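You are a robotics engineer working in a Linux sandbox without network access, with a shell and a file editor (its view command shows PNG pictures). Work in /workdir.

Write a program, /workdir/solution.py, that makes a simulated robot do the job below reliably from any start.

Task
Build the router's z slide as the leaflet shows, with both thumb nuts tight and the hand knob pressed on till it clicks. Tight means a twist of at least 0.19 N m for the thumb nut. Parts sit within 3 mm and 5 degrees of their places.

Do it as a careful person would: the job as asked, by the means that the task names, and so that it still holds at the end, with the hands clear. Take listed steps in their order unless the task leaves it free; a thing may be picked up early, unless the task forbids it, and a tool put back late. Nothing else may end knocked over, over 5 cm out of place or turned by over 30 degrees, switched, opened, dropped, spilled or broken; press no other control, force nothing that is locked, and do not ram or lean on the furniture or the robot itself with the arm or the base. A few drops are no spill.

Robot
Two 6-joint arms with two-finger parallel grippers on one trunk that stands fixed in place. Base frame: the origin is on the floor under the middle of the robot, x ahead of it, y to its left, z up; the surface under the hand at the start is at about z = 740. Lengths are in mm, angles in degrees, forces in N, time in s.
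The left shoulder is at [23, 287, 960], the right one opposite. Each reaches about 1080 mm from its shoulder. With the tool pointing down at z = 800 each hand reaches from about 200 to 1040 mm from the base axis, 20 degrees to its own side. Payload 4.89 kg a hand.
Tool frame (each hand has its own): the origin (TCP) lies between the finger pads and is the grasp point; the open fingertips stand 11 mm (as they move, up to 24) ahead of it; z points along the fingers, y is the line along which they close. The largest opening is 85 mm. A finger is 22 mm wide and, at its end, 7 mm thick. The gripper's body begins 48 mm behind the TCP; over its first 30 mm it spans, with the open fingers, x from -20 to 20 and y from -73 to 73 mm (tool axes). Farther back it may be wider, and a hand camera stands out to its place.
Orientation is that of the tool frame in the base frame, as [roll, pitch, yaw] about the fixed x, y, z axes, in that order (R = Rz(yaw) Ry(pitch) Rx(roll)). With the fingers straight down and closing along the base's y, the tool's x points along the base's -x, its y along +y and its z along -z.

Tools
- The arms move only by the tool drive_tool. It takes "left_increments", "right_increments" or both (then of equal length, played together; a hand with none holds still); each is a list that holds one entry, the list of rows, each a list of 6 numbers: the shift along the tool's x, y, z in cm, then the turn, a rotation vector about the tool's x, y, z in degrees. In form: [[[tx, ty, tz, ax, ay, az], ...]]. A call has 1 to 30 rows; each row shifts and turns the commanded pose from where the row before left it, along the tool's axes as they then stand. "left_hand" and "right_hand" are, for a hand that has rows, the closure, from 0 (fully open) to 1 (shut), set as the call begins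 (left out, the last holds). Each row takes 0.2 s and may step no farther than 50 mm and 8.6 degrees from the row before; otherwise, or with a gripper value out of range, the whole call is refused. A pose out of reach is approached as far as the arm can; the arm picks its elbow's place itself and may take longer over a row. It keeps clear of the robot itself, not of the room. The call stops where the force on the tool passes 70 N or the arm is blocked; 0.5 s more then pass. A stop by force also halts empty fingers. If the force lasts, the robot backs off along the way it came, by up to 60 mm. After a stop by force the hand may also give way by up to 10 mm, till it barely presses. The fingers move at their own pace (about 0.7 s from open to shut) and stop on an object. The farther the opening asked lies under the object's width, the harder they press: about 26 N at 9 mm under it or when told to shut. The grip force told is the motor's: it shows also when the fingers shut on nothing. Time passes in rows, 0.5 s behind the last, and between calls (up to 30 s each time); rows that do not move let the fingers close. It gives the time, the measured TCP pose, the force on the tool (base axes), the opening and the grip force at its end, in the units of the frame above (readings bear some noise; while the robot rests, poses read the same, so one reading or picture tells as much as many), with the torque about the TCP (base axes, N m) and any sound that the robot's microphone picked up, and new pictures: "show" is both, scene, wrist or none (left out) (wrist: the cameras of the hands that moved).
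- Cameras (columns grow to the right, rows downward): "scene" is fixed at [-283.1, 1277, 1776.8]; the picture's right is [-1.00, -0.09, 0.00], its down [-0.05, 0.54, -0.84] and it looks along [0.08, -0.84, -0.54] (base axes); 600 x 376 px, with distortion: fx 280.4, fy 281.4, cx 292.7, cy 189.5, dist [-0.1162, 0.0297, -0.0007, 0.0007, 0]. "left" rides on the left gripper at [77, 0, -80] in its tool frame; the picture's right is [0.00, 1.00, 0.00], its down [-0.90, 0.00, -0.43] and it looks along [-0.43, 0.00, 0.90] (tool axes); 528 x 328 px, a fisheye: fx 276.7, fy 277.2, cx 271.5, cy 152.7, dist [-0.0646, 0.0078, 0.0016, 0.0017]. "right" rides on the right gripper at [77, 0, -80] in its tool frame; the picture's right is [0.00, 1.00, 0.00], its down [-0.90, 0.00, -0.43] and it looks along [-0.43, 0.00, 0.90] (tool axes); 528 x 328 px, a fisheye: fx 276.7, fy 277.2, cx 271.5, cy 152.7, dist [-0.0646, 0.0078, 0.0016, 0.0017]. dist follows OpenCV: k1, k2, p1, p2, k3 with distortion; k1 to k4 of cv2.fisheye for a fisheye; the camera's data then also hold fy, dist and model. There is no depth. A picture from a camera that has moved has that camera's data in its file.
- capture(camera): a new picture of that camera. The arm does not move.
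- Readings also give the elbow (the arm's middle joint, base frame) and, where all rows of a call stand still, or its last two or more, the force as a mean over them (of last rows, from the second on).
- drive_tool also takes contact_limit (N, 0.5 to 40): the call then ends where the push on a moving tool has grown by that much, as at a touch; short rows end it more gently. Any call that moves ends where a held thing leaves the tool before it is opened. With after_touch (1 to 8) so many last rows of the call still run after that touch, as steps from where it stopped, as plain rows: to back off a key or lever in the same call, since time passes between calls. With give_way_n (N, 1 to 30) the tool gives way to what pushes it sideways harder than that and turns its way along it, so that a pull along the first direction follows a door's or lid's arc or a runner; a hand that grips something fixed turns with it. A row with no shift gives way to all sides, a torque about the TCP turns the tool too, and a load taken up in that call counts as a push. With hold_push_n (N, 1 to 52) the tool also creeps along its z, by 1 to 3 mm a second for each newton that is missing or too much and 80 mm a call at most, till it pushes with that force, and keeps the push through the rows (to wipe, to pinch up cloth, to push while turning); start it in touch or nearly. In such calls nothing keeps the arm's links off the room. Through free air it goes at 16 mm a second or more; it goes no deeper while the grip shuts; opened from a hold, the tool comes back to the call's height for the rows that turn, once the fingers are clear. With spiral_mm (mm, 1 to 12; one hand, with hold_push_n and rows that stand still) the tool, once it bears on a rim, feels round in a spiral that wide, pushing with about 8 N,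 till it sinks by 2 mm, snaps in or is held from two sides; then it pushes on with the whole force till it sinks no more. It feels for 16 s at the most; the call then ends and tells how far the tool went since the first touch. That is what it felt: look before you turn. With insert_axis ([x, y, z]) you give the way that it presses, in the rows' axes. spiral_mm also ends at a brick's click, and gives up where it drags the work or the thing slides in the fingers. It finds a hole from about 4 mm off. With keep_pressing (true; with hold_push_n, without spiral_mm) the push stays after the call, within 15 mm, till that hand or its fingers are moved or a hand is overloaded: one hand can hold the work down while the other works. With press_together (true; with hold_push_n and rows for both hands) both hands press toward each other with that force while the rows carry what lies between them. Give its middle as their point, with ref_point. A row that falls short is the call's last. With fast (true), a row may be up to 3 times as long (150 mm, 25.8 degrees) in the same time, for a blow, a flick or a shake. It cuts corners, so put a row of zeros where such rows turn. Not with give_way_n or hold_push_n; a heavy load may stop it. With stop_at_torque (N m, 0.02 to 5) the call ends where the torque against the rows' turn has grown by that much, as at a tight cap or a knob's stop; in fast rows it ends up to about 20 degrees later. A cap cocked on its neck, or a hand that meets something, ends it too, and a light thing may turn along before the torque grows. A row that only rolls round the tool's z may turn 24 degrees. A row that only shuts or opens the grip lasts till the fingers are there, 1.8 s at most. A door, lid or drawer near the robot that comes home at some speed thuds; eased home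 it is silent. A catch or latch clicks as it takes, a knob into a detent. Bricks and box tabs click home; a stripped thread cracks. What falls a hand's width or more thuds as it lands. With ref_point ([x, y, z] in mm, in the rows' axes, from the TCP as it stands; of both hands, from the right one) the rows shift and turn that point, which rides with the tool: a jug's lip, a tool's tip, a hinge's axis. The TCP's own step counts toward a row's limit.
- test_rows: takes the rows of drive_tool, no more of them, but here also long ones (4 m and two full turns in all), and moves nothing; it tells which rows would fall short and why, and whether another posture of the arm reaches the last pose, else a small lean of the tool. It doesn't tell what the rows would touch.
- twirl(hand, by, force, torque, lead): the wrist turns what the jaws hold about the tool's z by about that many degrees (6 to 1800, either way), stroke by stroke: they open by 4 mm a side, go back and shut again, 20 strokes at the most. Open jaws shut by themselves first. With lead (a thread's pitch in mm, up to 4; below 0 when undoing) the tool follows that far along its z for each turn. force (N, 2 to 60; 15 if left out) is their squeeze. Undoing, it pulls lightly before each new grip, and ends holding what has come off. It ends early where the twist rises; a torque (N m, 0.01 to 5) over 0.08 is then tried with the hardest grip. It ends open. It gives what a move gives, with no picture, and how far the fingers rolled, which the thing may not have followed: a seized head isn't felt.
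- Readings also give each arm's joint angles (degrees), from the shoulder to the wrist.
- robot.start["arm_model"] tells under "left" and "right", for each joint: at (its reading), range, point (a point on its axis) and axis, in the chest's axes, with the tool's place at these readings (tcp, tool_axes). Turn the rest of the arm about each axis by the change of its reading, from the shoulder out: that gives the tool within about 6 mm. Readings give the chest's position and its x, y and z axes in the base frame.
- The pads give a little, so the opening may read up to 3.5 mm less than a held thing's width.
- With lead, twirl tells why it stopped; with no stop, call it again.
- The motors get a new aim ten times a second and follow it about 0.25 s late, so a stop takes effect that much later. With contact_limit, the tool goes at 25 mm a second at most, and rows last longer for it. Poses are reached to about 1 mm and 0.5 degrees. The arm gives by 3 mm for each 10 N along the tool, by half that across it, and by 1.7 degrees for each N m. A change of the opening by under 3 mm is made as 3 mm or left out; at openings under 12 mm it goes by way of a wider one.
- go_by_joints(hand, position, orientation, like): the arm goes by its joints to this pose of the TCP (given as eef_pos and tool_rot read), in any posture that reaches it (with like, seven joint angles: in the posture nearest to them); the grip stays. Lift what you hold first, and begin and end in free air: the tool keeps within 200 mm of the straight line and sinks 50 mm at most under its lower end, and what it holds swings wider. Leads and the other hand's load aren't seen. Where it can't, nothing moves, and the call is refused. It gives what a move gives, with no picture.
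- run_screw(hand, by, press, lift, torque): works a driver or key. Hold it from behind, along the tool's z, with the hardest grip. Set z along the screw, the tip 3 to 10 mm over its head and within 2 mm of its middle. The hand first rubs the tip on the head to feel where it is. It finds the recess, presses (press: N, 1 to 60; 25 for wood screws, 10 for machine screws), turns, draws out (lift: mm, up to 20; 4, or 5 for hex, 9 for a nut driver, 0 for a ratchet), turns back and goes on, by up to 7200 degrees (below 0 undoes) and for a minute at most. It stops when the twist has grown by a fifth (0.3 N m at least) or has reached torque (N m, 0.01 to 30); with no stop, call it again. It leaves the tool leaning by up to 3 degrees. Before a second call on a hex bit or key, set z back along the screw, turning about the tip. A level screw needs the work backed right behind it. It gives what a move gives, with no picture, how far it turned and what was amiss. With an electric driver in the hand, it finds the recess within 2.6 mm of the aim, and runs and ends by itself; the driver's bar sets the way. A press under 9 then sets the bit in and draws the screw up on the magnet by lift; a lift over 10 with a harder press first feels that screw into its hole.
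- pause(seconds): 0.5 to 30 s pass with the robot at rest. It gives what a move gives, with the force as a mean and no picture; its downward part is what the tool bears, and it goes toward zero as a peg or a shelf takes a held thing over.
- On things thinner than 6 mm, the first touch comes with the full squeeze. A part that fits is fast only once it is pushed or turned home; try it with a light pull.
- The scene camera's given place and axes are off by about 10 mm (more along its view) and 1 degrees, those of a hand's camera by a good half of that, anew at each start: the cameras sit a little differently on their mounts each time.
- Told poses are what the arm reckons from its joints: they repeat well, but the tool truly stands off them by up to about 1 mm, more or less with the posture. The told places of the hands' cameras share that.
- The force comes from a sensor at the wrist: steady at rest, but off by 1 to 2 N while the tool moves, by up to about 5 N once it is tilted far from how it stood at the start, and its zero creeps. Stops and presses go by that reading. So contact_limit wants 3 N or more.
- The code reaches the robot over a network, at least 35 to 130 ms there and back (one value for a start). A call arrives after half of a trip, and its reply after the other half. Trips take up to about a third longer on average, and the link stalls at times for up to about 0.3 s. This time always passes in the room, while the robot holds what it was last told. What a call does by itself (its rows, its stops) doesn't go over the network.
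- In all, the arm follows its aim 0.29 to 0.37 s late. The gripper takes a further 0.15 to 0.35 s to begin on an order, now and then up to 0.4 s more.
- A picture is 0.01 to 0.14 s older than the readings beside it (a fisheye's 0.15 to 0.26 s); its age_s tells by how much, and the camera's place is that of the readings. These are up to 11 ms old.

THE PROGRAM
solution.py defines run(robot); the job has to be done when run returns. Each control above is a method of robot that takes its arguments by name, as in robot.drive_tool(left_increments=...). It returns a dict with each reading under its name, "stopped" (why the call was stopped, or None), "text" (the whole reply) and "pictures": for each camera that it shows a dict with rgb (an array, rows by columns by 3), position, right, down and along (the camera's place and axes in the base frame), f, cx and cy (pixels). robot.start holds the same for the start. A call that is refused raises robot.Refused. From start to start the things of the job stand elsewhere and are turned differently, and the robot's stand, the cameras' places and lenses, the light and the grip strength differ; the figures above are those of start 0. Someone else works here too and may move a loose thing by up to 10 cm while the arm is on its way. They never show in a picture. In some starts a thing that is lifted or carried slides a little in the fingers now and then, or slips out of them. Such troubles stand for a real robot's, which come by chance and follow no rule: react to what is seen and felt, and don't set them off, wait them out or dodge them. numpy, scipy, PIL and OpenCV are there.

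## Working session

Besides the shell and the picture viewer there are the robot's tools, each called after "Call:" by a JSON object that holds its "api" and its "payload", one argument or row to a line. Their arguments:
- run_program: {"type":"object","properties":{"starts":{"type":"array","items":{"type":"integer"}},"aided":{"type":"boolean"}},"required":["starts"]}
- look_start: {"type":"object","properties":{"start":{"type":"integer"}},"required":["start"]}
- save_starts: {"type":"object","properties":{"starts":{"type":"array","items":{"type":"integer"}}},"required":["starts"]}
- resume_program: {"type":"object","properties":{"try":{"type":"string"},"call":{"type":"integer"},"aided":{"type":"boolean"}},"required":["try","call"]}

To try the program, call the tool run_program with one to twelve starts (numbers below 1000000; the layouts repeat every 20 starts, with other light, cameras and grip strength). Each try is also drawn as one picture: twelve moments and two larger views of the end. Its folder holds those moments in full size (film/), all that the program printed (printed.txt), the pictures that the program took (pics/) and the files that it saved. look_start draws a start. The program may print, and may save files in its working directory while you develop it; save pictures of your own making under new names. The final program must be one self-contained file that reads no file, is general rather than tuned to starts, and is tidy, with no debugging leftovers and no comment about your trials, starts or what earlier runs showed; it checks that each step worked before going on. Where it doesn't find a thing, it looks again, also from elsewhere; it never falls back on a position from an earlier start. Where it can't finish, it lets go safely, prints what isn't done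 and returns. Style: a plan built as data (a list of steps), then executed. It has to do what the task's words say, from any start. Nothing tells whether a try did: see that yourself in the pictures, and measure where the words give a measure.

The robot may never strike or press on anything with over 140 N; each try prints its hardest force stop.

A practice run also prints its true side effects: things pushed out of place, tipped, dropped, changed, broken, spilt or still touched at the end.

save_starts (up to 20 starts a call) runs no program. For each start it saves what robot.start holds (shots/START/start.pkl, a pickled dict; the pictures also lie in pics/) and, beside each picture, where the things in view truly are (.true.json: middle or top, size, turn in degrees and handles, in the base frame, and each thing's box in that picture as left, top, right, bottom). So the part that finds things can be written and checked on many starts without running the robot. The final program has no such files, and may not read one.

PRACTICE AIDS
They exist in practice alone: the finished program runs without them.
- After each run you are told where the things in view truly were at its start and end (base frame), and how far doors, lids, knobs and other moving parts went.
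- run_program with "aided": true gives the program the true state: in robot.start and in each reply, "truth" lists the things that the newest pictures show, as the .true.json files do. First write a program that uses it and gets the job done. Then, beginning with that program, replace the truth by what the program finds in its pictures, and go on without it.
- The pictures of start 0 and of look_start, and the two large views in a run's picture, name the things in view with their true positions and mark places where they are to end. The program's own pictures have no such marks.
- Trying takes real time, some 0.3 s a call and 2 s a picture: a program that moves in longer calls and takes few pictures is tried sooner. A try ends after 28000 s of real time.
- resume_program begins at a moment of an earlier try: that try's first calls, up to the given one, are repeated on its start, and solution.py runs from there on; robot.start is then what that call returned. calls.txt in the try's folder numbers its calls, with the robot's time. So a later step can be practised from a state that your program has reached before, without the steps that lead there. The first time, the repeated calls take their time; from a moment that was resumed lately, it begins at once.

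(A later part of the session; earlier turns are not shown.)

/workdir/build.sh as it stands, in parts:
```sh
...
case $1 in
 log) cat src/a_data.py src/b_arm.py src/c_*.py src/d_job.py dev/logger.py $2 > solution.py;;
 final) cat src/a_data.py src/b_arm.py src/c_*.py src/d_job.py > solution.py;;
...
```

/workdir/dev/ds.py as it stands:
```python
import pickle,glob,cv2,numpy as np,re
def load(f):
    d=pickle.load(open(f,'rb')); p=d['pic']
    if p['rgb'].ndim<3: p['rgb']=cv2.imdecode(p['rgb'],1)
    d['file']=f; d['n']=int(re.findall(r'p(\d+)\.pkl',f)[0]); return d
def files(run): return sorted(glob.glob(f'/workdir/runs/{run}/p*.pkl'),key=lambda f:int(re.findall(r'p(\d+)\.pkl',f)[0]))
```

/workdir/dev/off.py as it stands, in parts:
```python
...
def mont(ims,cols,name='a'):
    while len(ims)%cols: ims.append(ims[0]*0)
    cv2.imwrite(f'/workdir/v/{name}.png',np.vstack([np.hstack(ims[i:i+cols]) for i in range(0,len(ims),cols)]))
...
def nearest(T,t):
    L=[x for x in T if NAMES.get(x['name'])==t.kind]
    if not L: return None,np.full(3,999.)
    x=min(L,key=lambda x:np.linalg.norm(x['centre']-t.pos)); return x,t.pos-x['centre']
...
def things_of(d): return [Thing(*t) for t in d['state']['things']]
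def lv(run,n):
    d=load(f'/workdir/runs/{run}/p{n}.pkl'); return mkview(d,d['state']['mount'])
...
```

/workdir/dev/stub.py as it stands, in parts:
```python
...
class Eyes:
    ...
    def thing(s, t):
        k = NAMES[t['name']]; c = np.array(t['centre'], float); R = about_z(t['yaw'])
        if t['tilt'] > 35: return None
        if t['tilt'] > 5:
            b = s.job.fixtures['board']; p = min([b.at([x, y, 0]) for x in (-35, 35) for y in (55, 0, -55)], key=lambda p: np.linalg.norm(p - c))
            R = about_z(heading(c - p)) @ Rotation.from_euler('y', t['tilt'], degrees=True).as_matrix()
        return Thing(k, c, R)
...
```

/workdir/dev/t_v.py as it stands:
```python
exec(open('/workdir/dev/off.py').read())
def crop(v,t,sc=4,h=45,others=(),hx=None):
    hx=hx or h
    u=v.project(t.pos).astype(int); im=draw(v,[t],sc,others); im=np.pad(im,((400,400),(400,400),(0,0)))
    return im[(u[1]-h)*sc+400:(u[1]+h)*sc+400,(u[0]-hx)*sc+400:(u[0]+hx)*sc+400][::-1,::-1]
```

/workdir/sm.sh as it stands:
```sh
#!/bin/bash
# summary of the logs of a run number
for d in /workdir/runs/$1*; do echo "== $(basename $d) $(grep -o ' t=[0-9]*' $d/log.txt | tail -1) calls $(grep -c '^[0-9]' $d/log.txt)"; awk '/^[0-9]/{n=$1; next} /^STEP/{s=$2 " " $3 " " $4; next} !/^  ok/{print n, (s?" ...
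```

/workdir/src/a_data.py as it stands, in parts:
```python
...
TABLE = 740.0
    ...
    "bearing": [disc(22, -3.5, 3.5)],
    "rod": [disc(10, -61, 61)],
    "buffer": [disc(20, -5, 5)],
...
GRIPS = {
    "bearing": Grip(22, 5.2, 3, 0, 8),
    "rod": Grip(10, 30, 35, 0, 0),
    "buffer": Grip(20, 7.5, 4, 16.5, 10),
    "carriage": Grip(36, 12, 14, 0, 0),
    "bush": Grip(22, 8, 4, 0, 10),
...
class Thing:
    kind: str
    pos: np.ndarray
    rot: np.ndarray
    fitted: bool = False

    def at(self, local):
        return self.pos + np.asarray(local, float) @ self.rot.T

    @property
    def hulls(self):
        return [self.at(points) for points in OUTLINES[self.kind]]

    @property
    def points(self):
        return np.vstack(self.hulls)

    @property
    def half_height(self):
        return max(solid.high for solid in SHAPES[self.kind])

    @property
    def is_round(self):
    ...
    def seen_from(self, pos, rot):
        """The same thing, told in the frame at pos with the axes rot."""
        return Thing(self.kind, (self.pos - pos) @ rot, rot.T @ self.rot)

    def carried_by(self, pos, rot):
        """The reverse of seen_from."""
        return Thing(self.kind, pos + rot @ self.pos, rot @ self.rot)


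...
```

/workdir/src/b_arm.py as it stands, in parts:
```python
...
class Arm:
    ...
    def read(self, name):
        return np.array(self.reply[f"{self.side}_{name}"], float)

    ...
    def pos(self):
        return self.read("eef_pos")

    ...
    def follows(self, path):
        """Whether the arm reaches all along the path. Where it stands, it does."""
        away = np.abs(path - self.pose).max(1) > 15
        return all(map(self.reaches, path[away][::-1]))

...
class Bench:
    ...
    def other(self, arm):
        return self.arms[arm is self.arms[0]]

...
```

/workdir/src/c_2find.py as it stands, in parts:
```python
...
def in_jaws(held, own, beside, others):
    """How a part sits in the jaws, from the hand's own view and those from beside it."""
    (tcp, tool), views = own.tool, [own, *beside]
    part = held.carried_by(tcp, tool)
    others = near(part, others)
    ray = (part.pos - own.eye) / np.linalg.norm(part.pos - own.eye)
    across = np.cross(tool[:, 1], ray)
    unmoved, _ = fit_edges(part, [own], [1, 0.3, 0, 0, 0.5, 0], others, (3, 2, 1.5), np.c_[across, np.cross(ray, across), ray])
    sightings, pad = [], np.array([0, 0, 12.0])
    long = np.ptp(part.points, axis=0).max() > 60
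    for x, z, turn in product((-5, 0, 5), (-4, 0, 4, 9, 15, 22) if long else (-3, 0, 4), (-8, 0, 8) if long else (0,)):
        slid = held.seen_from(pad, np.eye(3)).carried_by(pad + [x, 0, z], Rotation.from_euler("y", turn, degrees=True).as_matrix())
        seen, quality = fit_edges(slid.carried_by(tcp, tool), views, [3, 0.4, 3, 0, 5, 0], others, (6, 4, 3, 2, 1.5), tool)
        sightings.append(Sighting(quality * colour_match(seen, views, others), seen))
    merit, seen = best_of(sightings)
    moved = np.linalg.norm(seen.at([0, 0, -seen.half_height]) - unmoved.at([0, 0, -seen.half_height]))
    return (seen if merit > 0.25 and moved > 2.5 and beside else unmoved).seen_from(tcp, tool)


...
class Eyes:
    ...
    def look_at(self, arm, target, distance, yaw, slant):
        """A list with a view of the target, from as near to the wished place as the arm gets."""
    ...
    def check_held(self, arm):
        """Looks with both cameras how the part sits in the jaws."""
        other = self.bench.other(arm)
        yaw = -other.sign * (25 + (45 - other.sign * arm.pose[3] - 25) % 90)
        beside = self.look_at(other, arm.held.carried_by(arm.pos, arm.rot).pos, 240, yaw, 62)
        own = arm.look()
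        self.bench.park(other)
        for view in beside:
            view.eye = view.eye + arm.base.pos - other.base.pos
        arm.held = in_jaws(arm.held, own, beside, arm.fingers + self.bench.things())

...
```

Call:
{"api": "run_program", "payload": {
  "starts": [7,4],
  "aided": true
}}

```text
start 7: the program ran to its end; ended at 1082 s after 474 calls; force stops 0; side effects: none; picture: runs/019_start7/film.png
truly, at the start (base frame, mm): ball bearing middle [732.0, -100.0, 752.0], turned -79.0 degrees; guide rod middle [745.0, 370.0, 809.0], turned -90.0 degrees; rubber buffer middle [476.0, -37.0, 745.0], turned -12.0 degrees; flanged bush middle [823.0, 16.0, 757.0], turned 179.0 degrees; ball bearing middle [688.0, -111.0, 755.0], turned -83.0 degrees; guide rod middle [745.0, 260.0, 809.0], turned -90.0 degrees; rubber buffer middle [594.0, -241.0, 745.0], turned 141.0 degrees; flanged bush middle [760.0, 43.0, 757.0], turned -35.0 degrees; carriage middle [843.0, 376.0, 754.0], turned -37.0 degrees; lead screw middle [745.0, 315.0, 816.0], turned -90.0 degrees; top bridge middle [560.0, 30.0, 747.0], turned 107.0 degrees; spacer middle [781.0, -16.0, 745.0], turned 168.0 degrees; thumb nut middle [645.0, 224.0, 748.0], turned -173.0 degrees; thumb nut middle [524.0, -175.0, 748.0], turned 19.0 degrees; hand knob middle [519.0, -95.0, 750.0], turned -128.0 degrees
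truly, at the end (base frame, mm): guide rod middle [695.0, 134.0, 817.0], turned -124.0 degrees; flanged bush middle [695.0, 133.0, 803.0], turned -100.0 degrees; ball bearing middle [695.0, 99.0, 879.0], turned -86.0 degrees; flanged bush middle [695.0, 66.0, 803.0], turned -57.0 degrees; carriage middle [695.0, 100.0, 798.0], turned -90.0 degrees; lead screw middle [695.0, 100.0, 837.0], turned -85.0 degrees; top bridge middle [695.0, 99.0, 873.0], turned 90.0 degrees; spacer middle [781.0, -16.0, 745.0], turned 168.0 degrees; thumb nut middle [695.0, 38.0, 893.0], turned 179.0 degrees; thumb nut middle [524.0, -175.0, 748.0], turned 19.0 degrees; hand knob middle [519.0, -95.0, 750.0], turned -128.0 degrees; slide leaflet middle [957.0, 97.0, 873.0], turned -87.0 degrees
truly, parts that move: flat box lid flap turns from 90 (shut) to 0 (open) degrees: 0 at the start, 0 to 0 on the way, 0 at the end; flat box right lid wing turns from 90 (shut) to 0 (open) degrees: 0 at the start, 0 to 0 on the way, 0 at the end

start 4: the program ran to its end; ended at 1637 s after 597 calls; force stops 0; side effects: none; picture: runs/019_start4/film.png
truly, at the start (base frame, mm): ball bearing middle [631.0, -27.0, 755.0], turned -78.0 degrees; guide rod middle [695.0, 420.0, 809.0], turned -90.0 degrees; rubber buffer middle [446.0, 101.0, 745.0], turned 130.0 degrees; flanged bush middle [544.0, 149.0, 757.0], turned -51.0 degrees; ball bearing middle [674.0, -28.0, 752.0], turned -94.0 degrees; guide rod middle [695.0, 310.0, 809.0], turned -90.0 degrees; rubber buffer middle [614.0, -192.0, 745.0], turned -15.0 degrees; flanged bush middle [444.0, -27.0, 757.0], turned -168.0 degrees; carriage middle [566.0, 273.0, 754.0], turned -130.0 degrees; lead screw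 middle [695.0, 365.0, 816.0], turned -90.0 degrees; top bridge middle [505.0, 470.0, 747.0], turned -57.0 degrees; spacer middle [449.0, 35.0, 745.0], turned 160.0 degrees; thumb nut middle [472.0, 174.0, 748.0], turned 161.0 degrees; thumb nut middle [496.0, -202.0, 748.0], turned 154.0 degrees; hand knob middle [722.0, 53.0, 750.0], turned 123.0 degrees; slide leaflet middle [942.0, 70.0, 873.0], turned -93.0 degrees
truly, at the end (base frame, mm): guide rod middle [645.0, 184.0, 817.0], turned -157.0 degrees; rubber buffer middle [645.0, 116.0, 779.0], turned -147.0 degrees; flanged bush middle [645.0, 116.0, 803.0], turned 26.0 degrees; ball bearing middle [644.0, 150.0, 878.0], turned -91.0 degrees; guide rod middle [645.0, 116.0, 817.0], turned -124.0 degrees; flanged bush middle [645.0, 184.0, 803.0], turned 120.0 degrees; carriage middle [645.0, 150.0, 798.0], turned -90.0 degrees; lead screw middle [645.0, 150.0, 837.0], turned -77.0 degrees; top bridge middle [644.0, 150.0, 873.0], turned -90.0 degrees; spacer middle [645.0, 150.0, 887.0], turned 163.0 degrees; thumb nut middle [645.0, 88.0, 887.0], turned 131.0 degrees; thumb nut middle [645.0, 212.0, 887.0], turned 126.0 degrees; hand knob middle [645.0, 150.0, 902.0], turned 123.0 degrees; motor terminal middle [620.0, -599.0, 761.0], turned -90.0 degrees; motor terminal middle [620.0, -645.0, 761.0], turned -90.0 degrees; processor module middle [675.0, -615.0, 758.0], turned -90.0 degrees
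truly, parts that move: flat box lid flap turns from 90 (shut) to 0 (open) degrees: 0 at the start, 0 to 0 on the way, 0 at the end; flat box right lid wing turns from 90 (shut) to 0 (open) degrees: 0 at the start, 0 to 0 on the way, 0 at the end; flat box lid turns from 90 (shut) to 0 (open) degrees: 0 at the start, 0 to 0 on the way, 0 at the end
```

```bash
cd /workdir && ./sm.sh 019 150 30; grep -h -A0 "spiral_mm" runs/019*/log.txt | sed 's/ r drive.*-> t=[0-9.]*//; s/ l drive.*-> t=[0-9.]*//; s/ r=.*g=[0-9.]*//' | cut -c1-330 | head -24
```

```text
== 019_start4  t=1636 calls 597
102 [first guide rod] HELD [ 0.3 0.7 -3.6] m 0.48 rod [646.6 116.6 851.8] T0/0 err [ 0.6 -0.4 1.8]
136 [second guide rod] HELD [ 0.6 0.6 -3.5] m 0.45 rod [646.6 185. 852. ] T0/0 err [0.6 0. 1. ]
179 [first buffer ] WORK True calls 6 left -32.9
217 [second buffer ] WORK True calls 6 left -10.8
251 [carriage ] WORK True calls 3 left -8.9
282 [first bush ] WORK True calls 3 left -15.0
321 [second bush ] WORK True calls 3 left -14.3
357 [lead screw ] WORK True calls 2 left -4.5
393 [top bridge ] WORK True calls 2 left -4.1
430 [upper bearing ] WORK True calls 2 left -0.6
467 [first thumb nut] WORK True calls 2 left -3.4
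510 [second thumb nut] WORK True calls 2 left -3.4
587 [hand knob ] WORK True calls 2 left -4.5
597 The z slide is built.
== 019_start7  t=1081 calls 474
103 [first guide rod] HELD [1.1 0.8 9.9] m 0.47 rod [696.1 68.7 838.7] T0/0 err [ 1.1 1.7 -11.3]
137 [second guide rod] HELD [-0.6 0.4 10.2] m 0.50 rod [697.1 135.4 839.6] T0/0 err [ 1.1 -0.6 -11.4]
174 [first buffer ] HELD [-3.7 0.1 5.3] m 0.40 buffer [695.5 62.4 890.6] T3/2 err [ 0.5 -4.6 -6.4]
182 WORK True calls 6 left -6.7
217 [second buffer ] WORK True calls 2 left -41.6
250 [carriage ] WORK True calls 3 left -9.6
284 [first bush ] WORK True calls 4 left -14.8
290 PRESS bush 2.2
324 [second bush ] WORK True calls 3 left -16.1
360 [lead screw ] WORK True calls 2 left -7.0
396 [top bridge ] WORK True calls 2 left -4.3
432 [upper bearing ] WORK True calls 2 left -0.4
462 [first thumb nut] first thumb nut: a pose was out of reach
464 Putting back: a pose was out of reach
466 first thumb nut: a pose was out of reach
467 first thumb nut: a pose was out of reach
468 first thumb nut: a pose was out of reach
469 first thumb nut: a pose was out of reach
470 first thumb nut: a pose was out of reach
471 first thumb nut: a pose was out of reach
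472 first thumb nut: a pose was out of reach
472 Stopped: too many tries. Not done: first thumb nut, second thumb nut, spacer, hand knob.
473 The left hand is not clear: a pose was out of reach.
474 The right hand is not clear: a pose was out of reach.
175 p=[648.9,114.9,890.7] [buffer [649,114,874] -150/12] the left tool went since the first touch: [1.4,1.0,-9.5] stopped in row 1 (left hand): it sank and bears again,or is held from two sides; the commanded pose is now the measured one
--
177 p=[646.7,112.3,882.6] [buffer [646,112,866] -150/10] the left tool went since the first touch: [-2.5,-2.0,-8.0] stopped in row 1 (left hand): it sank and bears again,or is held from two sides; the commanded pose is now the measured one
--
179 p=[645.5,114.3,838.3] [rod [645,114,817] -123/2] the left tool went since the first touch: [-1.5,2.1,-43.5]
--
213 p=[645.3,182.5,892.7] [buffer [645,182,873] 60/10] the right tool went since the first touch: [-0.2,-0.2,-7.6] stopped in row 1 (right hand): it sank and bears again,or is held from two sides; the commanded pose is now the measured one
--
215 p=[645.7,181.2,884.8] [buffer [646,181,865] 60/9] the right tool went since the first touch: [0.0,-1.7,-7.5] stopped in row 1 (right hand): it sank and bears again,or is held from two sides; the commanded pose is now the measured one
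--
217 p=[644.7,181.2,861.1] [buffer [645,181,842] 60/9] the right tool went since the first touch: [-1.3,-0.5,-23.2] stopped in row 1 (right hand): it sank and bears again,or is held from two sides; the commanded pose is now the measured one
--
282 p=[644.5,114.9,836.5] [rod [644,114,817] -123/2] the left tool went since the first touch: [-0.4,1.5,-24.1] stopped in row 1 (left hand): it sank and bears again,or is held from two sides; the commanded pose is now the measured one
--
321 p=[645.5,184.6,837.6] [rod [646,183,817] -158/1] the right tool went since the first touch: [-0.6,0.4,-23.5] stopped in row 1 (right hand): it sank and bears again,or is held from two sides; the commanded pose is now the measured one
--
357 p=[643.7,153.4,894.6] [screw [643,152,838] -81/2] the left tool went since the first touch: [-3.2,2.0,-0.5]
--
393 p=[645.0,149.4,891.0] [bridge [645,149,873] -90/0] the left tool went since the first touch: [-1.2,0.7,-24.0] stopped in row 1 (left hand): it sank and bears again,or is held from two sides; the commanded pose is now the measured one
--
430 p=[643.0,152.4,904.6] [bearing [643,151,883] -95/2] the right tool went since the first touch: [-5.3,1.6,-25.4] stopped in row 1 (right hand): it sank and bears again,or is held from two sides; the commanded pose is now the measured one
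--
467 p=[645.6,88.1,914.1] [nut [645,88,893] 163/0] the left tool went since the first touch: [0.2,-1.3,-4.5] stopped in row 1 (left hand): it sank and bears again,or is held from two sides; the commanded pose is now the measured one
--
```

```bash
cd /workdir && sed -n '/^35[5-9] /p;/^36[0-4] /p;/^42[89] /p;/^43[0-6] /p' runs/019_start4/log.txt | cut -c1-260 | sed 's/insert_axis=[^]]*]//'; echo; sed -n '/^45[7-9] /p;/^46[0-4] /p' runs/019_start7/log.txt | sed 's/insert_axis=[^]]*]//' | cut -c1-460; grep -h "MOVE" runs/019_start7/log.txt | tail -1
```

```text
355 l drive d=[-0.9,2.2,0.1] n=2 -> t=792.1 p=[646.8,152.4,943.3] r=[180.0,-0.5,179.9] f=[0.1,-0.6,-0.2] w=8.1 g=45.0 [screw [645,152,886] -90/0] 
356 l drive contact_limit=6.0 d=[-0.5,-0.0,42.0] n=29 -> t=798.5 p=[646.6,152.1,904.5] r=[-179.5,-0.5,179.9] f=[0.2,-1.8,0.5] w=8.1 g=44.8 [screw [645,151,847] -90/1] stopped in row 29 (left hand): TOUCH
357 l drive hold_push_n=10 spiral_mm=5  d=[0.0,0.0,0.0] n=1 -> t=816.7 p=[643.7,153.4,894.6] r=[-179.0,-0.4,178.4] f=[-0.2,-5.1,6.2] w=7.6 g=44.4 [screw [643,152,838] -81/2] the left tool went since th
358 l drive hand=0.82 d=[0.0,0.0,0.0] n=1 -> t=818.5 p=[643.7,153.3,894.6] r=[-178.8,-0.4,178.4] f=[0.0,-0.5,0.4] w=14.9 g=0.1 [screw [645,150,837] -80/0] 
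359 l drive d=[0.3,-0.3,-44.1] n=4 -> t=819.9 p=[643.0,154.4,935.2] r=[179.7,-0.4,178.4] f=[0.1,-0.5,0.0] w=14.9 g=0.0 
360 l drive hand=1.0 d=[-2.3,-3.4,-0.0] n=2 -> t=821.0 p=[645.1,151.0,935.2] r=[179.2,-0.4,178.4] f=[-0.1,-0.1,0.1] w=0.0 g=36.2 
361 l drive hand=1.0 d=[0.0,0.0,0.0] n=1 -> t=821.9 p=[645.1,151.1,935.2] r=[179.2,-0.4,178.4] f=[-0.2,-0.3,0.3] w=0.0 g=36.0 
362 l drive contact_limit=6 d=[-0.5,-0.5,13.1] n=16 -> t=824.9 p=[645.9,150.1,929.2] r=[179.7,-0.4,178.4] f=[0.1,-0.4,1.9] w=0.0 g=34.1 stopped in row 12 (left hand): TOUCH
363 l drive d=[0.1,0.0,-10.0] n=2 -> t=826.0 p=[645.4,150.1,938.8] r=[179.7,-0.4,178.4] f=[0.3,-0.5,0.1] w=0.0 g=35.9 
364 l drive d=[0.0,0.0,-5.0] n=2 -> t=827.2 p=[645.3,149.9,944.0] r=[179.7,-0.4,178.4] f=[0.3,-0.5,0.1] w=0.0 g=36.1 
428 r drive d=[-1.0,-2.1,-0.1] n=2 -> t=961.9 p=[647.7,150.3,934.4] r=[-179.9,-2.4,-119.9] f=[-0.3,-0.1,0.8] w=21.9 g=44.8 [bearing [647,149,913] -95/2] 
429 r drive contact_limit=6.0 d=[-1.3,0.1,30.0] n=22 -> t=964.0 p=[648.1,150.3,930.4] r=[-179.9,-2.4,-119.9] f=[0.2,-0.5,1.6] w=21.9 g=45.0 [bearing [648,149,909] -95/2] stopped in row 8 (right hand): TOUCH
430 r drive hold_push_n=10 spiral_mm=5  d=[0.0,0.0,0.0] n=1 -> t=979.3 p=[643.0,152.4,904.6] r=[180.0,-1.8,-119.9] f=[0.4,0.2,1.5] w=21.9 g=44.3 [bearing [643,151,883] -95/2] the right tool went since t
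431 r drive hand=0.66 d=[0.0,0.0,0.0] n=1 -> t=981.2 p=[643.1,152.4,904.6] r=[180.0,-1.8,-119.9] f=[1.1,0.3,0.6] w=28.9 g=0.1 [bearing [644,150,878] -93/0] 
432 r drive d=[0.4,0.0,-11.6] n=2 -> t=982.3 p=[643.1,152.1,915.8] r=[180.0,-1.8,-119.9] f=[-0.1,-0.1,0.8] w=28.9 g=0.0 [bearing [644,150,878] -93/0] 
433 r drive hand=0.86 d=[0.1,-2.6,0.0] n=2 -> t=983.4 p=[644.9,150.8,916.2] r=[180.0,-1.8,-119.9] f=[-0.2,0.1,0.9] w=11.6 g=0.1 [bearing [644,150,878] -93/0] 
434 r drive hand=0.86 d=[0.0,0.0,0.0] n=1 -> t=984.2 p=[644.9,150.8,916.2] r=[180.0,-1.8,-119.9] f=[0.0,0.4,1.1] w=11.6 g=0.0 [bearing [644,150,878] -93/0] 
435 r drive contact_limit=6 d=[-0.6,-0.1,14.9] n=16 -> t=987.8 p=[645.4,151.1,906.7] r=[180.0,-1.8,-119.9] f=[0.3,-0.4,1.6] w=11.6 g=0.1 [bearing [644,150,879] -92/0] stopped in row 15 (right hand): TOUCH
436 r drive d=[0.3,0.0,-10.0] n=2 -> t=988.8 p=[645.2,150.9,916.7] r=[180.0,-1.8,-119.9] f=[0.0,-0.3,0.8] w=11.6 g=0.1 [bearing [644,150,878] -92/0] 

457 l drive d=[0.0,0.0,-102.5] n=8 -> t=1049.6 p=[646.1,225.1,870.3] r=[179.9,-0.1,-105.0] f=[0.0,0.1,0.1] w=25.5 g=43.0 [nut [645,224,849] -173/0] 
458 l drive d=[166.6,-96.3,-64.9] n=18 -> t=1054.0 p=[696.8,39.3,934.3] r=[-179.8,0.0,-105.0] f=[-0.7,0.6,0.3] w=25.5 g=42.9 [nut [696,38,913] -173/0] 
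459 l drive d=[0.0,0.2,0.8] n=2 -> t=1055.1 p=[696.7,39.5,934.5] r=[-179.8,0.0,-105.0] f=[-0.4,0.6,0.7] w=25.5 g=42.6 [nut [696,38,913] -173/0] 
460 r drive hand=0.0 d=[-366.7,421.3,-156.2] n=29 -> t=1061.7 p=[590.5,-19.4,1291.4] r=[179.7,34.2,-163.2] f=[-3.2,1.7,0.6] w=85.3 g=0.0 
461 r drive hand=0.0 d=[-61.0,22.5,-57.7] n=4 -> t=1063.3 p=[600.4,7.0,1373.7] r=[-179.8,36.3,-161.9] f=[-3.7,1.3,0.3] w=85.3 g=0.0 
462 r drive d=[196.7,0.3,265.5] n=29 -> t=1066.6 p=[600.8,7.4,1224.7] r=[179.6,36.6,-162.3] f=[-3.7,1.8,1.3] w=85.3 g=0.0 right hand out of reach,approached as far as the arm can: row 13 (row 13: the arm would meet the other arm; short by 4.0 mm and 0.0 degrees)
463 r drive d=[-75.7,0.1,-102.0] n=10 -> t=1069.4 p=[600.7,8.0,1351.1] r=[-179.9,36.4,-161.9] f=[-3.7,1.6,0.3] w=85.3 g=0.1 
464 r drive d=[397.7,-374.0,184.5] n=29 -> t=1071.4 p=[592.5,-13.5,1196.3] r=[-179.6,34.9,-162.7] f=[-3.0,2.1,1.0] w=85.3 g=0.2 right hand out of reach,approached as far as the arm can: row 6 (row 6: the arm would meet the other arm; short by 11.0 mm and 0.0 degrees)
  ok MOVE left pick [646.2 225.4 767.9  75.    0. ] gap 38 place [696.   39.4 913.4  75.    0. ] final True cost 3.7
```

```bash
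cd /workdir && cat >> dev/off.py <<'E'
def held_sets(runs):
    """(run, n, own view, beside views, held, others, truth)"""
    for run in runs:
        prev=None
        for f in files(run):
            d=pickle.load(open(f,'rb')); n=int(re.findall(r'p(\d+)\.pkl',f)[0])
            if 'check_held' not in d['by']: prev=None; continue
            v=lv(run,n)
            if 'look_at' in d['by']: prev=v; continue
            A=d['state']['arms']; beside=[]
            if prev:
                prev.eye=prev.eye+A[d['side']]['base']-A[prev.d['side']]['base']; beside=[prev]
            yield run,n,v,beside,Thing(*d['state']['held']),v.arm.fingers+things_of(d),(d['truth'] or [])+((prev and prev.d['truth']) or [])
            prev=None
E
cat > dev/t_held.py <<'E'
exec(open('/workdir/dev/t_v.py').read())
ims=[]
for run,n,own,beside,held,others,T in held_sets(['019_start7','019_start4']):
    if held.kind in ('rod','screw') and len(ims)<8:
        t=held.carried_by(*own.tool)
        ims+=[crop(v,t,3,90,others,30) for v in [own]+beside]
mont(ims,8)
E
python3 dev/t_held.py
```

```text
(no output)
```

View /workdir/v/a.png

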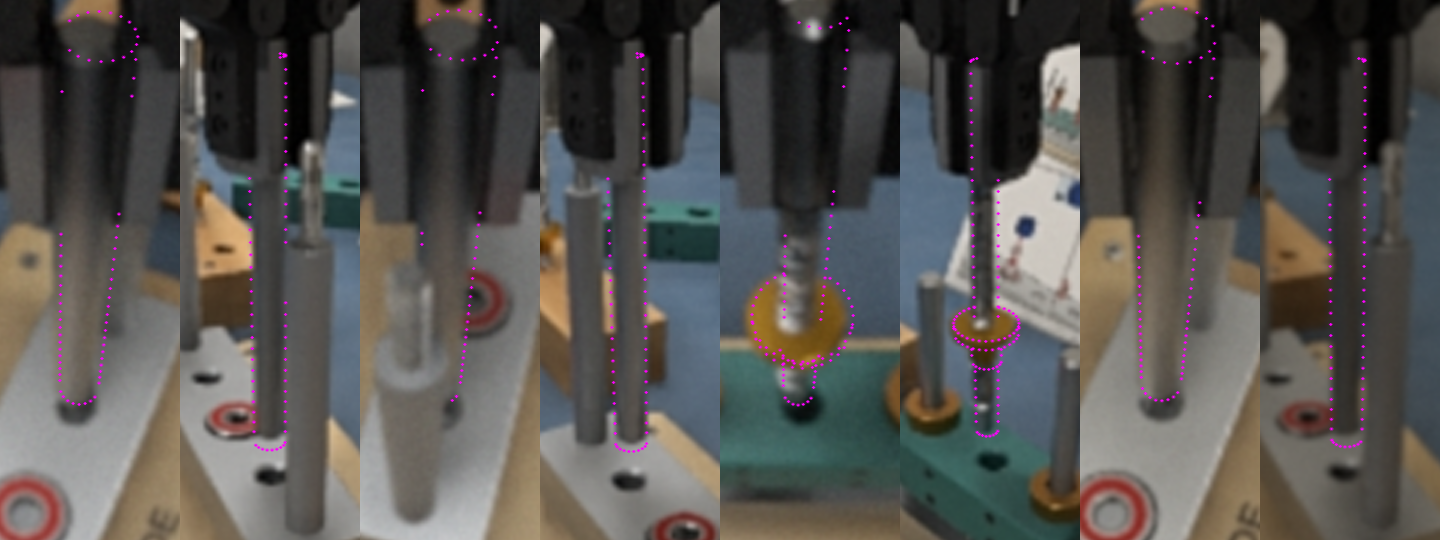

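```bash
cd /workdir && cat > dev/t1.py <<'E'
exec(open('/workdir/dev/t_v.py').read())
S={}
for run,n,own,beside,held,others,T in held_sets(['019_start7','019_start4']):
    t=held.carried_by(*own.tool); x,e=nearest(T,t)
    print(run[-1],n,t.kind,e.round(1),x and x.get('size') if t.kind not in S else '', (beside[0].eye-t.pos).round() if beside else None); S[t.kind]=1
print(x)
E
python3 dev/t1.py; grep -h -A6 "CONF.*rod" runs/019_start7/log.txt | head -8 | cut -c1-200
```

```text
7 66 bearing [-0.5  0.8  0.5] [22.0, 22.0, 7.0] [ 65. 233. 127.]
7 102 rod [ 0.8  0.4 -1.4] [10.0, 10.0, 122.0] [ -80. -204.   94.]
7 136 rod [ 0.5  1.  -1.2]  [-106. -191.   95.]
7 173 buffer [-0.  -0.9 -1.1] [20.0, 20.0, 10.0] [-198.   85.  114.]
7 212 buffer [0.3 0.3 0.5]  [-135.  180.   94.]
7 244 carriage [ 0.7  1.2 -0.1] [96.0, 36.0, 28.0] [-151. -157.   94.]
7 277 bush [ 0.4  1.4 -0.2] [22.0, 22.0, 35.0] [-105. -192.   95.]
7 318 bush [0.2 0.6 0.6]  [-136.  180.   94.]
7 355 screw [1.  0.  0.5] [22.0, 22.0, 136.0] [-164. -169.  128.]
7 391 bridge [ 0.1  1.3 -0.5] [148.0, 40.0, 14.0] [-151. -157.   95.]
7 427 bearing [0.3 0.3 0.5]  [ 60. 216.  94.]
4 65 bearing [-0.4  0.5 -0.1]  [-26. 217.  97.]
4 101 rod [ 0.  -1.  -1.8]  [ -91. -208.   93.]
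4 135 rod [ 0.3 -0.7 -2.5]  [ -92. -208.   94.]
4 170 buffer [ 0.   0.9 -0.6]  [-210.  -62.  114.]
4 208 buffer [ 0.1  0.8 -0. ]  [-108.  190.   96.]
4 245 carriage [-0.4 -0.2 -0.3]  [-177. -170.  126.]
4 276 bush [-0.1  0.6 -0.1]  [-210.  -63.  114.]
4 315 bush [-0.9  1.9  0. ]  [-197.   67.  115.]
4 352 screw [ 0.4  0.5 -0.4]  [-175. -170.  127.]
4 388 bridge [ 0.2 -0.5  0.3]  [-162. -157.   93.]
4 425 bearing [ 0.5  0.6 -0.3]  [-54. 212.  95.]
4 462 nut [0.7 0.2 0.3] [26.0, 26.0, 15.0] [-175. -169.  128.]
4 505 nut [-0.4  0.8 -0. ]  [-165.  168.  130.]
4 548 spacer [ 1.   0.5 -0.4] [16.0, 16.0, 10.0] [-176. -169.  128.]
4 582 knob [0.3 0.5 0.5] [38.0, 38.0, 20.0] [-153. -191.  127.]
{'name': 'hand knob', 'centre': [645.0, 150.0, 929.0], 'size': [38.0, 38.0, 20.0], 'yaw': 123.0, 'tilt': 1, 'foot_top_z': [919.0, 940.0]}
  ok CONF q 0.65 shift [-0.4 -0.1 -0. ] rod [745.8 262.  807.4] T0/0 err [ 0.8  2.  -1.6]
94 l drive d=[0.4,-0.0,7.9] n=2 -> t=208.0 p=[745.4,261.6,895.6] r=[-179.9,0.1,179.8] f=[-0.1,-0.1,0.4] w=22.1 g=0.1 [rod [745,260,809] -90/0] 
95 l drive contact_limit=7 d=[-0.1,0.0,33.9] n=10 -> t=210.8 p=[745.5,261.6,862.1] r=[-179.9,0.1,179.8] f=[0.1,-0.1,0.8] w=22.1 g=0.1 [rod [745,260,809] -90/0] 
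96 l drive hand=1.0 d=[0.0,0.0,0.0] n=1 -> t=212.3 p=[745.5,261.6,862.1] r=[-179.8,0.1,-179.7] f=[0.1,-0.3,0.9] w=9.9 g=43.1 [rod [745,261,809] -90/0] 
97 l drive d=[0.0,0.0,-42.3] n=4 -> t=213.9 p=[745.4,261.5,904.7] r=[-179.9,0.1,-179.7] f=[-0.3,-0.1,-0.9] w=9.9 g=42.7 [rod [745,261,852] -90/0] 
98 l drive d=[-86.0,-210.5,-26.1] n=24 -> t=219.5 p=[695.9,66.9,930.9] r=[-179.9,0.1,112.7] f=[0.2,0.1,-0.4] w=9.9 g=42.8 [rod [695,67,878] -158/0] 
99 l drive d=[0.2,0.1,27.2] n=4 -> t=221.1 p=[695.8,67.5,903.3] r=[-179.9,0.1,112.7] f=[-0.3,0.2,0.0] w=9.9 g=43.1 [rod [695,67,850] -158/0] 
--
```

```bash
cd /workdir && sed -i 's/    "rod": \[disc(10, -61, 61)\],/    "rod": [disc(10, -58.5, 58.5), disc(6.5, -61, 61)],/' src/a_data.py && cat > dev/t_held.py <<'E'
exec(open('/workdir/dev/t_v.py').read())
import sys
rng=np.random.default_rng(1); ob=best_of; last={}
def best_of(s):
    last['m']=r=ob(s); return r
for run,n,own,beside,held,others,T in held_sets(sys.argv[1:]):
    tool=own.tool[1]; t=held.carried_by(*own.tool); x,e=nearest(T,t)
    if abs(e[2])<3: held.pos[2]+=e[2]*(held.kind=='rod')
    t=held.carried_by(*own.tool); t0=time.time()
    r=in_jaws(held,own,beside,others); m=last['m']; dt=time.time()-t0
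    low=lambda a,b:(a.at([0,0,-a.half_height])-b.at([0,0,-b.half_height]))
    s=f"{run[-1]} {n} {held.kind:8s} res {low(r,held)[[0,2]].round(1)} free {(low(m.thing,t)@tool).round(1)} m {m.merit:.2f} T{m.thing.tilt:.1f} {dt:.1f}s |"
    for k in range(3):
        long=held.kind in('rod','screw','carriage','bridge'); pad=np.array([0,0,12.])
        d=[(rng.uniform(-7,7),0,0),(0,rng.uniform(2,20 if held.kind in('rod','screw') else 6),0),(rng.uniform(-5,5),rng.uniform(0,5),rng.uniform(-10,10) if long else 0)][k]
        h=held.seen_from(pad+[d[0],0,d[1]],Rotation.from_euler('y',d[2],degrees=True).as_matrix()).carried_by(pad,np.eye(3))
        q=in_jaws(h,own,beside,others); er=low(q,r)[[0,2]]
        s+=' ok' if np.abs(er).max()<1.5 else f" BAD{np.round(d).astype(int)}->{er.round(1)}"
    print(s)
E
export OMP_NUM_THREADS=1; python3 dev/t_held.py 019_start7 > /tmp/a & python3 dev/t_held.py 019_start4 > /tmp/b; wait; cat /tmp/a /tmp/b | tr -s ' '
```

```text
7 66 bearing res [-0.2 -0.2] free [-0.8 -0. 0.3] m 0.45 T3.1 0.4s | ok ok ok
7 102 rod res [-0.1 -0.1] free [ 1.1 0.8 -0.2] m 0.46 T0.2 3.6s | BAD[-2 0 0]->[2.7 0.2] ok ok
7 136 rod res [0.2 0.1] free [0.3 0.7 1.2] m 0.54 T0.2 3.5s | ok ok ok
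7 173 buffer res [-4. 5.3] free [-4. 0.1 5.3] m 0.40 T3.3 0.3s | BAD[1 0 0]->[ 3.4 -4.8] BAD[0 5 0]->[ 4.9 -5.6] BAD[-3 4 0]->[ 5. -5.7]
7 212 buffer res [0. 0.] free [ 1.7 -0. -1. ] m 0.32 T3.3 0.3s | BAD[-4 0 0]->[ 1.7 -1. ] BAD[0 4 0]->[ 1.7 -1. ] BAD[3 1 0]->[ 1.8 -1.1]
7 244 carriage res [0.5 0.4] free [0.5 0.4 0.3] m 0.53 T0.1 2.5s | BAD[-4 0 0]->[ 2.3 -1.2] ok ok
7 277 bush res [-0. -0.] free [-0.4 0.9 -0.3] m 0.55 T0.9 0.4s | ok ok ok
7 318 bush res [0.5 0.4] free [ 2. 0.1 -0.8] m 0.49 T1.0 0.4s | BAD[-7 0 0]->[ 2.1 -1.2] ok BAD[1 4 0]->[ 2.2 -1.2]
7 355 screw res [0.6 0.2] free [-0.3 1.1 0.8] m 0.44 T0.5 3.5s | ok ok ok
7 391 bridge res [0.3 0.3] free [0.5 0.8 0.3] m 0.64 T0.2 3.2s | ok BAD[0 2 0]->[ 0.6 -2.1] ok
7 427 bearing res [0. 0.] free [ 0.1 0. -0.1] m 0.49 T0.5 0.4s | ok BAD[0 2 0]->[ 1. -1.5] ok
4 65 bearing res [-0.1 -0.1] free [-1.4 -0.1 1. ] m 0.45 T6.1 0.5s | ok ok ok
4 101 rod res [-0.1 -0.1] free [ 1.3 0.7 -0.5] m 0.50 T0.4 3.6s | BAD[-2 0 0]->[2.6 0.2] ok ok
4 135 rod res [0.2 0.1] free [1.2 0.5 0.5] m 0.46 T0.5 3.4s | BAD[-3 0 0]->[ 2.8 -0.2] ok ok
4 170 buffer res [0.2 0.2] free [-0.9 -0.1 1.6] m 0.27 T0.2 0.3s | ok BAD[0 5 0]->[-0.2 -5.2] BAD[-3 4 0]->[ 2.7 -4.3]
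4 208 buffer res [0.4 0.3] free [ 1.2 -0.1 -0.6] m 0.24 T0.7 0.3s | BAD[-4 0 0]->[4.4 0.1] BAD[0 4 0]->[-0.7 -4.4] BAD[3 1 0]->[-3.5 -1.5]
4 245 carriage res [-0.1 -0.1] free [ 0.6 -0.8 0.2] m 0.50 T0.2 2.5s | ok ok ok
4 276 bush res [0.3 0.2] free [-0.6 -0.9 1. ] m 0.46 T0.2 0.4s | ok ok ok
4 315 bush res [-0.5 -0.4] free [-1.2 0.4 -0.5] m 0.52 T0.6 0.4s | ok ok ok
4 352 screw res [-0.7 -0.1] free [-0.8 0.1 0.1] m 0.45 T0.6 3.5s | BAD[-2 0 0]->[ 1.8 -0.5] ok ok
4 388 bridge res [0.1 0.1] free [ 0.6 0.9 -0.6] m 0.59 T0.2 3.1s | ok BAD[0 2 0]->[ 0.2 -2.3] ok
4 425 bearing res [0. 0.] free [-0.3 -0.3 0. ] m 0.44 T2.3 0.4s | ok BAD[0 2 0]->[ 0.3 -2. ] ok
4 462 nut res [-0. -0.] free [0. 0.1 0.1] m 0.60 T3.2 0.4s | ok ok ok
4 505 nut res [0.2 0.1] free [ 0.3 -0. 0.1] m 0.55 T3.7 0.3s | ok ok ok
4 548 spacer res [0.2 0.2] free [-0.4 -0.2 0.7] m 0.37 T1.8 0.2s | BAD[-2 0 0]->[ 2. -0.] BAD[0 2 0]->[ 0.2 -1.9] ok
4 582 knob res [-0.1 -0.1] free [ 0.6 -0.2 -0.1] m 0.54 T2.7 0.5s | ok ok ok
```

```bash
cd /workdir && cat > dev/t1.py <<'E'
exec(open('/workdir/dev/t_v.py').read())
ims=[];im2=[]
for run,n,own,beside,held,others,T in held_sets(['019_start7','019_start4']):
    if held.kind=='buffer':
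        t=held.carried_by(*own.tool); print(own.opening)
        for v in [own]+beside: v.rgb=255*(v.rgb/255)**.6
        ims+=[crop(own,t,4,45,others)]; im2+=[crop(beside[0],t,9,20,others)]
mont(ims+im2,4)
E
python3 dev/t1.py
```

```text
17.7
17.7
17.6
17.6
```

View /workdir/v/a.png

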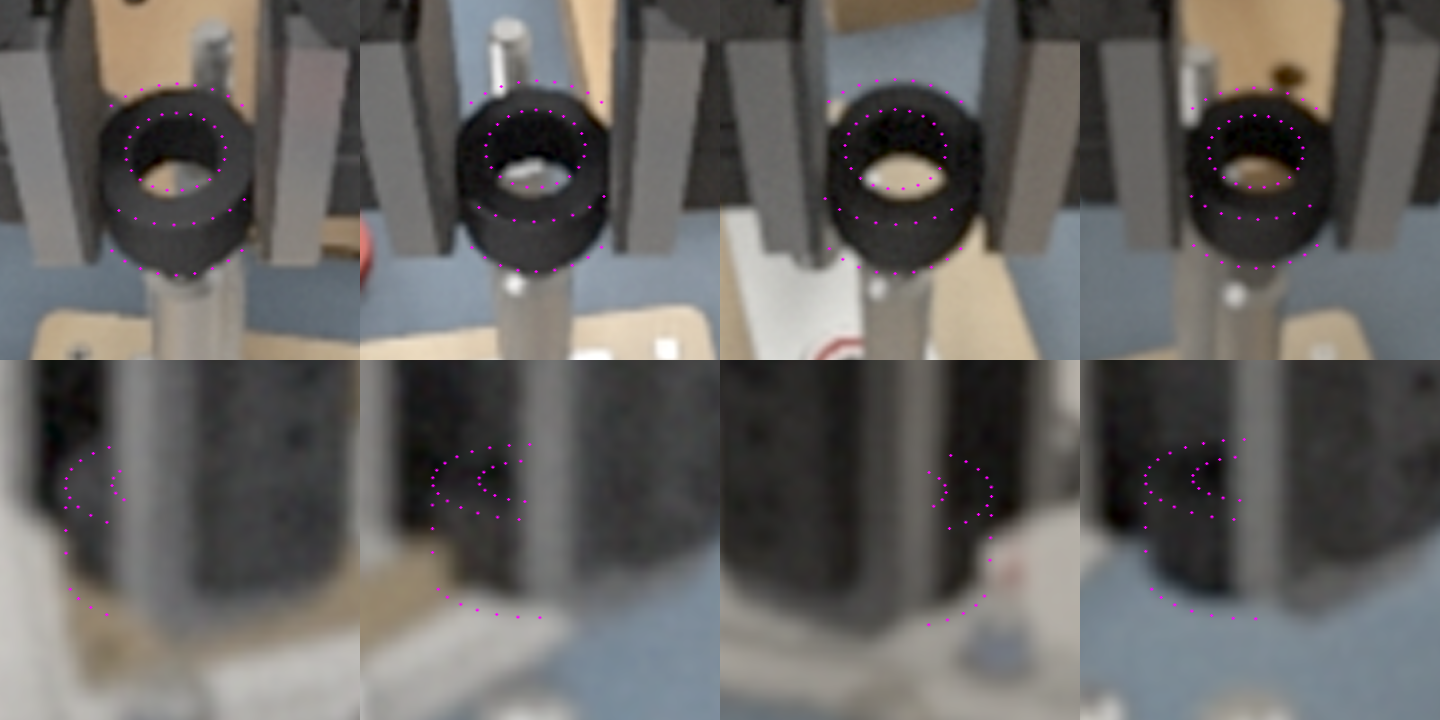

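```bash
cd /workdir && python3 - <<'E'
def rep(old,new):
    global s
    assert s.count(old)==1, (s.count(old),old)
    s=s.replace(old,new)
s=open('src/b_arm.py').read()
rep('''        """Whether the arm reaches all along the path. Where it stands, it does."""
        away = np.abs(path - self.pose).max(1) > 15
        return all(map(self.reaches, path[away][::-1]))''','''        """Whether the path keeps low, and the arm reaches all along it. Where it stands, it does."""
        away = np.abs(path - self.pose).max(1) > 15
        return path[:, 2].max() < max(self.pose[2] + 1, TABLE + 440) and all(map(self.reaches, path[away][::-1]))''')
open('src/b_arm.py','w').write(s)
s=open('src/c_2find.py').read()
rep('''        other = self.bench.other(arm)
        yaw = -other.sign * (25 + (45 - other.sign * arm.pose[3] - 25) % 90)
        beside = self.look_at(other, arm.held.carried_by(arm.pos, arm.rot).pos, 240, yaw, 62)
''','''        other = self.bench.other(arm)
        line = arm.pose[3] + (70 if arm.held.is_long else 0)
        yaw = np.clip((line + 50 * other.sign + 90) % 180 - 90, -70, 70) - 50 * other.sign
        beside = self.look_at(other, arm.held.carried_by(arm.pos, arm.rot).pos, 250, yaw, 64)
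''')
rep('''    long = np.ptp(part.points, axis=0).max() > 60
    for x, z, turn in product((-5, 0, 5), (-4, 0, 4, 9, 15, 22) if long else (-3, 0, 4), (-8, 0, 8) if long else (0,)):''','''    depths = [z for z in (-4, 0, 4, 9, 15, 22) if z < GRIPS[held.kind].depth]
    for x, z, turn in product((-5, 0, 5), depths, (-8, 0, 8) if held.is_long else (0,)):''')
open('src/c_2find.py','w').write(s)
s=open('src/a_data.py').read()
rep('''    @property
    def tilt(self):''','''    @property
    def is_long(self):
        return np.ptp(self.points, axis=0).max() > 60

    @property
    def tilt(self):''')
open('src/a_data.py','w').write(s)
E
cat tab.py dev/ds.py; ls shots/0 shots/0/pics; python3 tab.py | head -20 | cut -c1-200
```

```text
import json,pickle
for s in range(20):
    T={}
    for c in ['left','right','scene']:
        for t in json.load(open(f'shots/{s}/pics/000_{c}.true.json'))['things']:
            T[(t['name'],tuple(t['centre']))]=t
    d=pickle.load(open(f'shots/{s}/start.pkl','rb'))
    print('== start',s,d['left_eef_pos'],d['right_eef_pos'],d['chest position'])
    for k in sorted(T):
        t=T[k]; print('   ',t['name'],t['centre'],t['size'] if s<2 or 'leaf' in t['name'] else '',t['yaw'],t['tilt'],t['foot_top_z'],{a:b for a,b in t.items() if a not in('name','centre','size','yaw','tilt','foot_top_z','box')} or '')
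import pickle,glob,cv2,numpy as np,re
def load(f):
    d=pickle.load(open(f,'rb')); p=d['pic']
    if p['rgb'].ndim<3: p['rgb']=cv2.imdecode(p['rgb'],1)
    d['file']=f; d['n']=int(re.findall(r'p(\d+)\.pkl',f)[0]); return d
def files(run): return sorted(glob.glob(f'/workdir/runs/{run}/p*.pkl'),key=lambda f:int(re.findall(r'p(\d+)\.pkl',f)[0]))
shots/0:
pics
start.pkl

shots/0/pics:
000_left.json
000_left.png
000_left.true.json
000_right.json
000_right.png
000_right.true.json
000_scene.json
000_scene.png
000_scene.true.json
== start 0 [541.3, 146.1, 1146.2] [596.8, -306.1, 1107.6] [0.1, -0.1, 960.0]
    ball bearing [783.0, -206.0, 755.0] [22.0, 22.0, 7.0] -83.0 19 [747.0, 762.0] 
    ball bearing [827.0, -178.0, 752.0] [22.0, 22.0, 7.0] -86.0 0 [748.0, 755.0] 
    carriage [716.0, 241.0, 754.0] [96.0, 36.0, 28.0] 9.0 0 [740.0, 768.0] 
    flanged bush [691.0, -72.0, 757.0] [22.0, 22.0, 35.0] 165.0 0 [740.0, 775.0] 
    flanged bush [991.0, -247.0, 757.0] [22.0, 22.0, 35.0] -39.0 0 [740.0, 775.0] 
    guide rod [845.0, 160.0, 809.0] [10.0, 10.0, 122.0] -90.0 0 [748.0, 870.0] 
    guide rod [845.0, 270.0, 809.0] [10.0, 10.0, 122.0] -90.0 0 [748.0, 870.0] 
    hand knob [870.0, -14.0, 750.0] [38.0, 38.0, 20.0] -6.0 0 [740.0, 760.0] 
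    lead screw [845.0, 215.0, 816.0] [22.0, 22.0, 136.0] -90.0 0 [748.0, 884.0] 
    rubber buffer [792.0, -262.0, 753.0] [20.0, 20.0, 10.0] 91.0 0 [748.0, 758.0] 
    rubber buffer [881.0, 42.0, 745.0] [20.0, 20.0, 10.0] -39.0 0 [740.0, 750.0] 
    spacer [685.0, -126.0, 745.0] [16.0, 16.0, 10.0] -65.0 0 [740.0, 750.0] 
    thumb nut [627.0, -21.0, 748.0] [26.0, 26.0, 15.0] 125.0 0 [740.0, 755.0] 
    thumb nut [660.0, -209.0, 748.0] [26.0, 26.0, 15.0] -152.0 0 [740.0, 755.0] 
    top bridge [653.0, 48.0, 747.0] [148.0, 40.0, 14.0] 11.0 0 [740.0, 754.0] 
== start 1 [609.0, 195.6, 1060.9] [555.6, -261.0, 1120.0] [0.1, -0.1, 959.9]
    ball bearing [589.0, -178.0, 752.0] [22.0, 22.0, 7.0] -77.0 0 [748.0, 755.0] 
    ball bearing [640.0, -160.0, 760.0] [22.0, 22.0, 7.0] -90.0 0 [756.0, 763.0] 
    carriage [549.0, 251.0, 754.0] [96.0, 36.0, 28.0] 166.0 0 [740.0, 768.0] Traceback (most recent call last):
  File "/workdir/tab.py", line 10, in <module>
    t=T[k]; print('   ',t['name'],t['centre'],t['size'] if s<2 or 'leaf' in t['name'] else '',t['yaw'],t['tilt'],t['foot_top_z'],{a:b for a,b in t.items() if a not in('name','centre','size','yaw','tilt','foot_top_z','box')} or '')
            ~~~~~^^^^^^^^^^^^^^^^^^^^^^^^^^^^^^^^^^^^^^^^^^^^^^^^^^^^^^^^^^^^^^^^^^^^^^^^^^^^^^^^^^^^^^^^^^^^^^^^^^^^^^^^^^^^^^^^^^^^^^^^^^^^^^^^^^^^^^^^^^^^^^^^^^^^^^^^^^^^^^^^^^^^^^^^^^^^^^^^^^^^^^^^^^^^^^^^^^^^^^^^^^^^^^^^^^^^^
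BrokenPipeError: [Errno 32] Broken pipe
```

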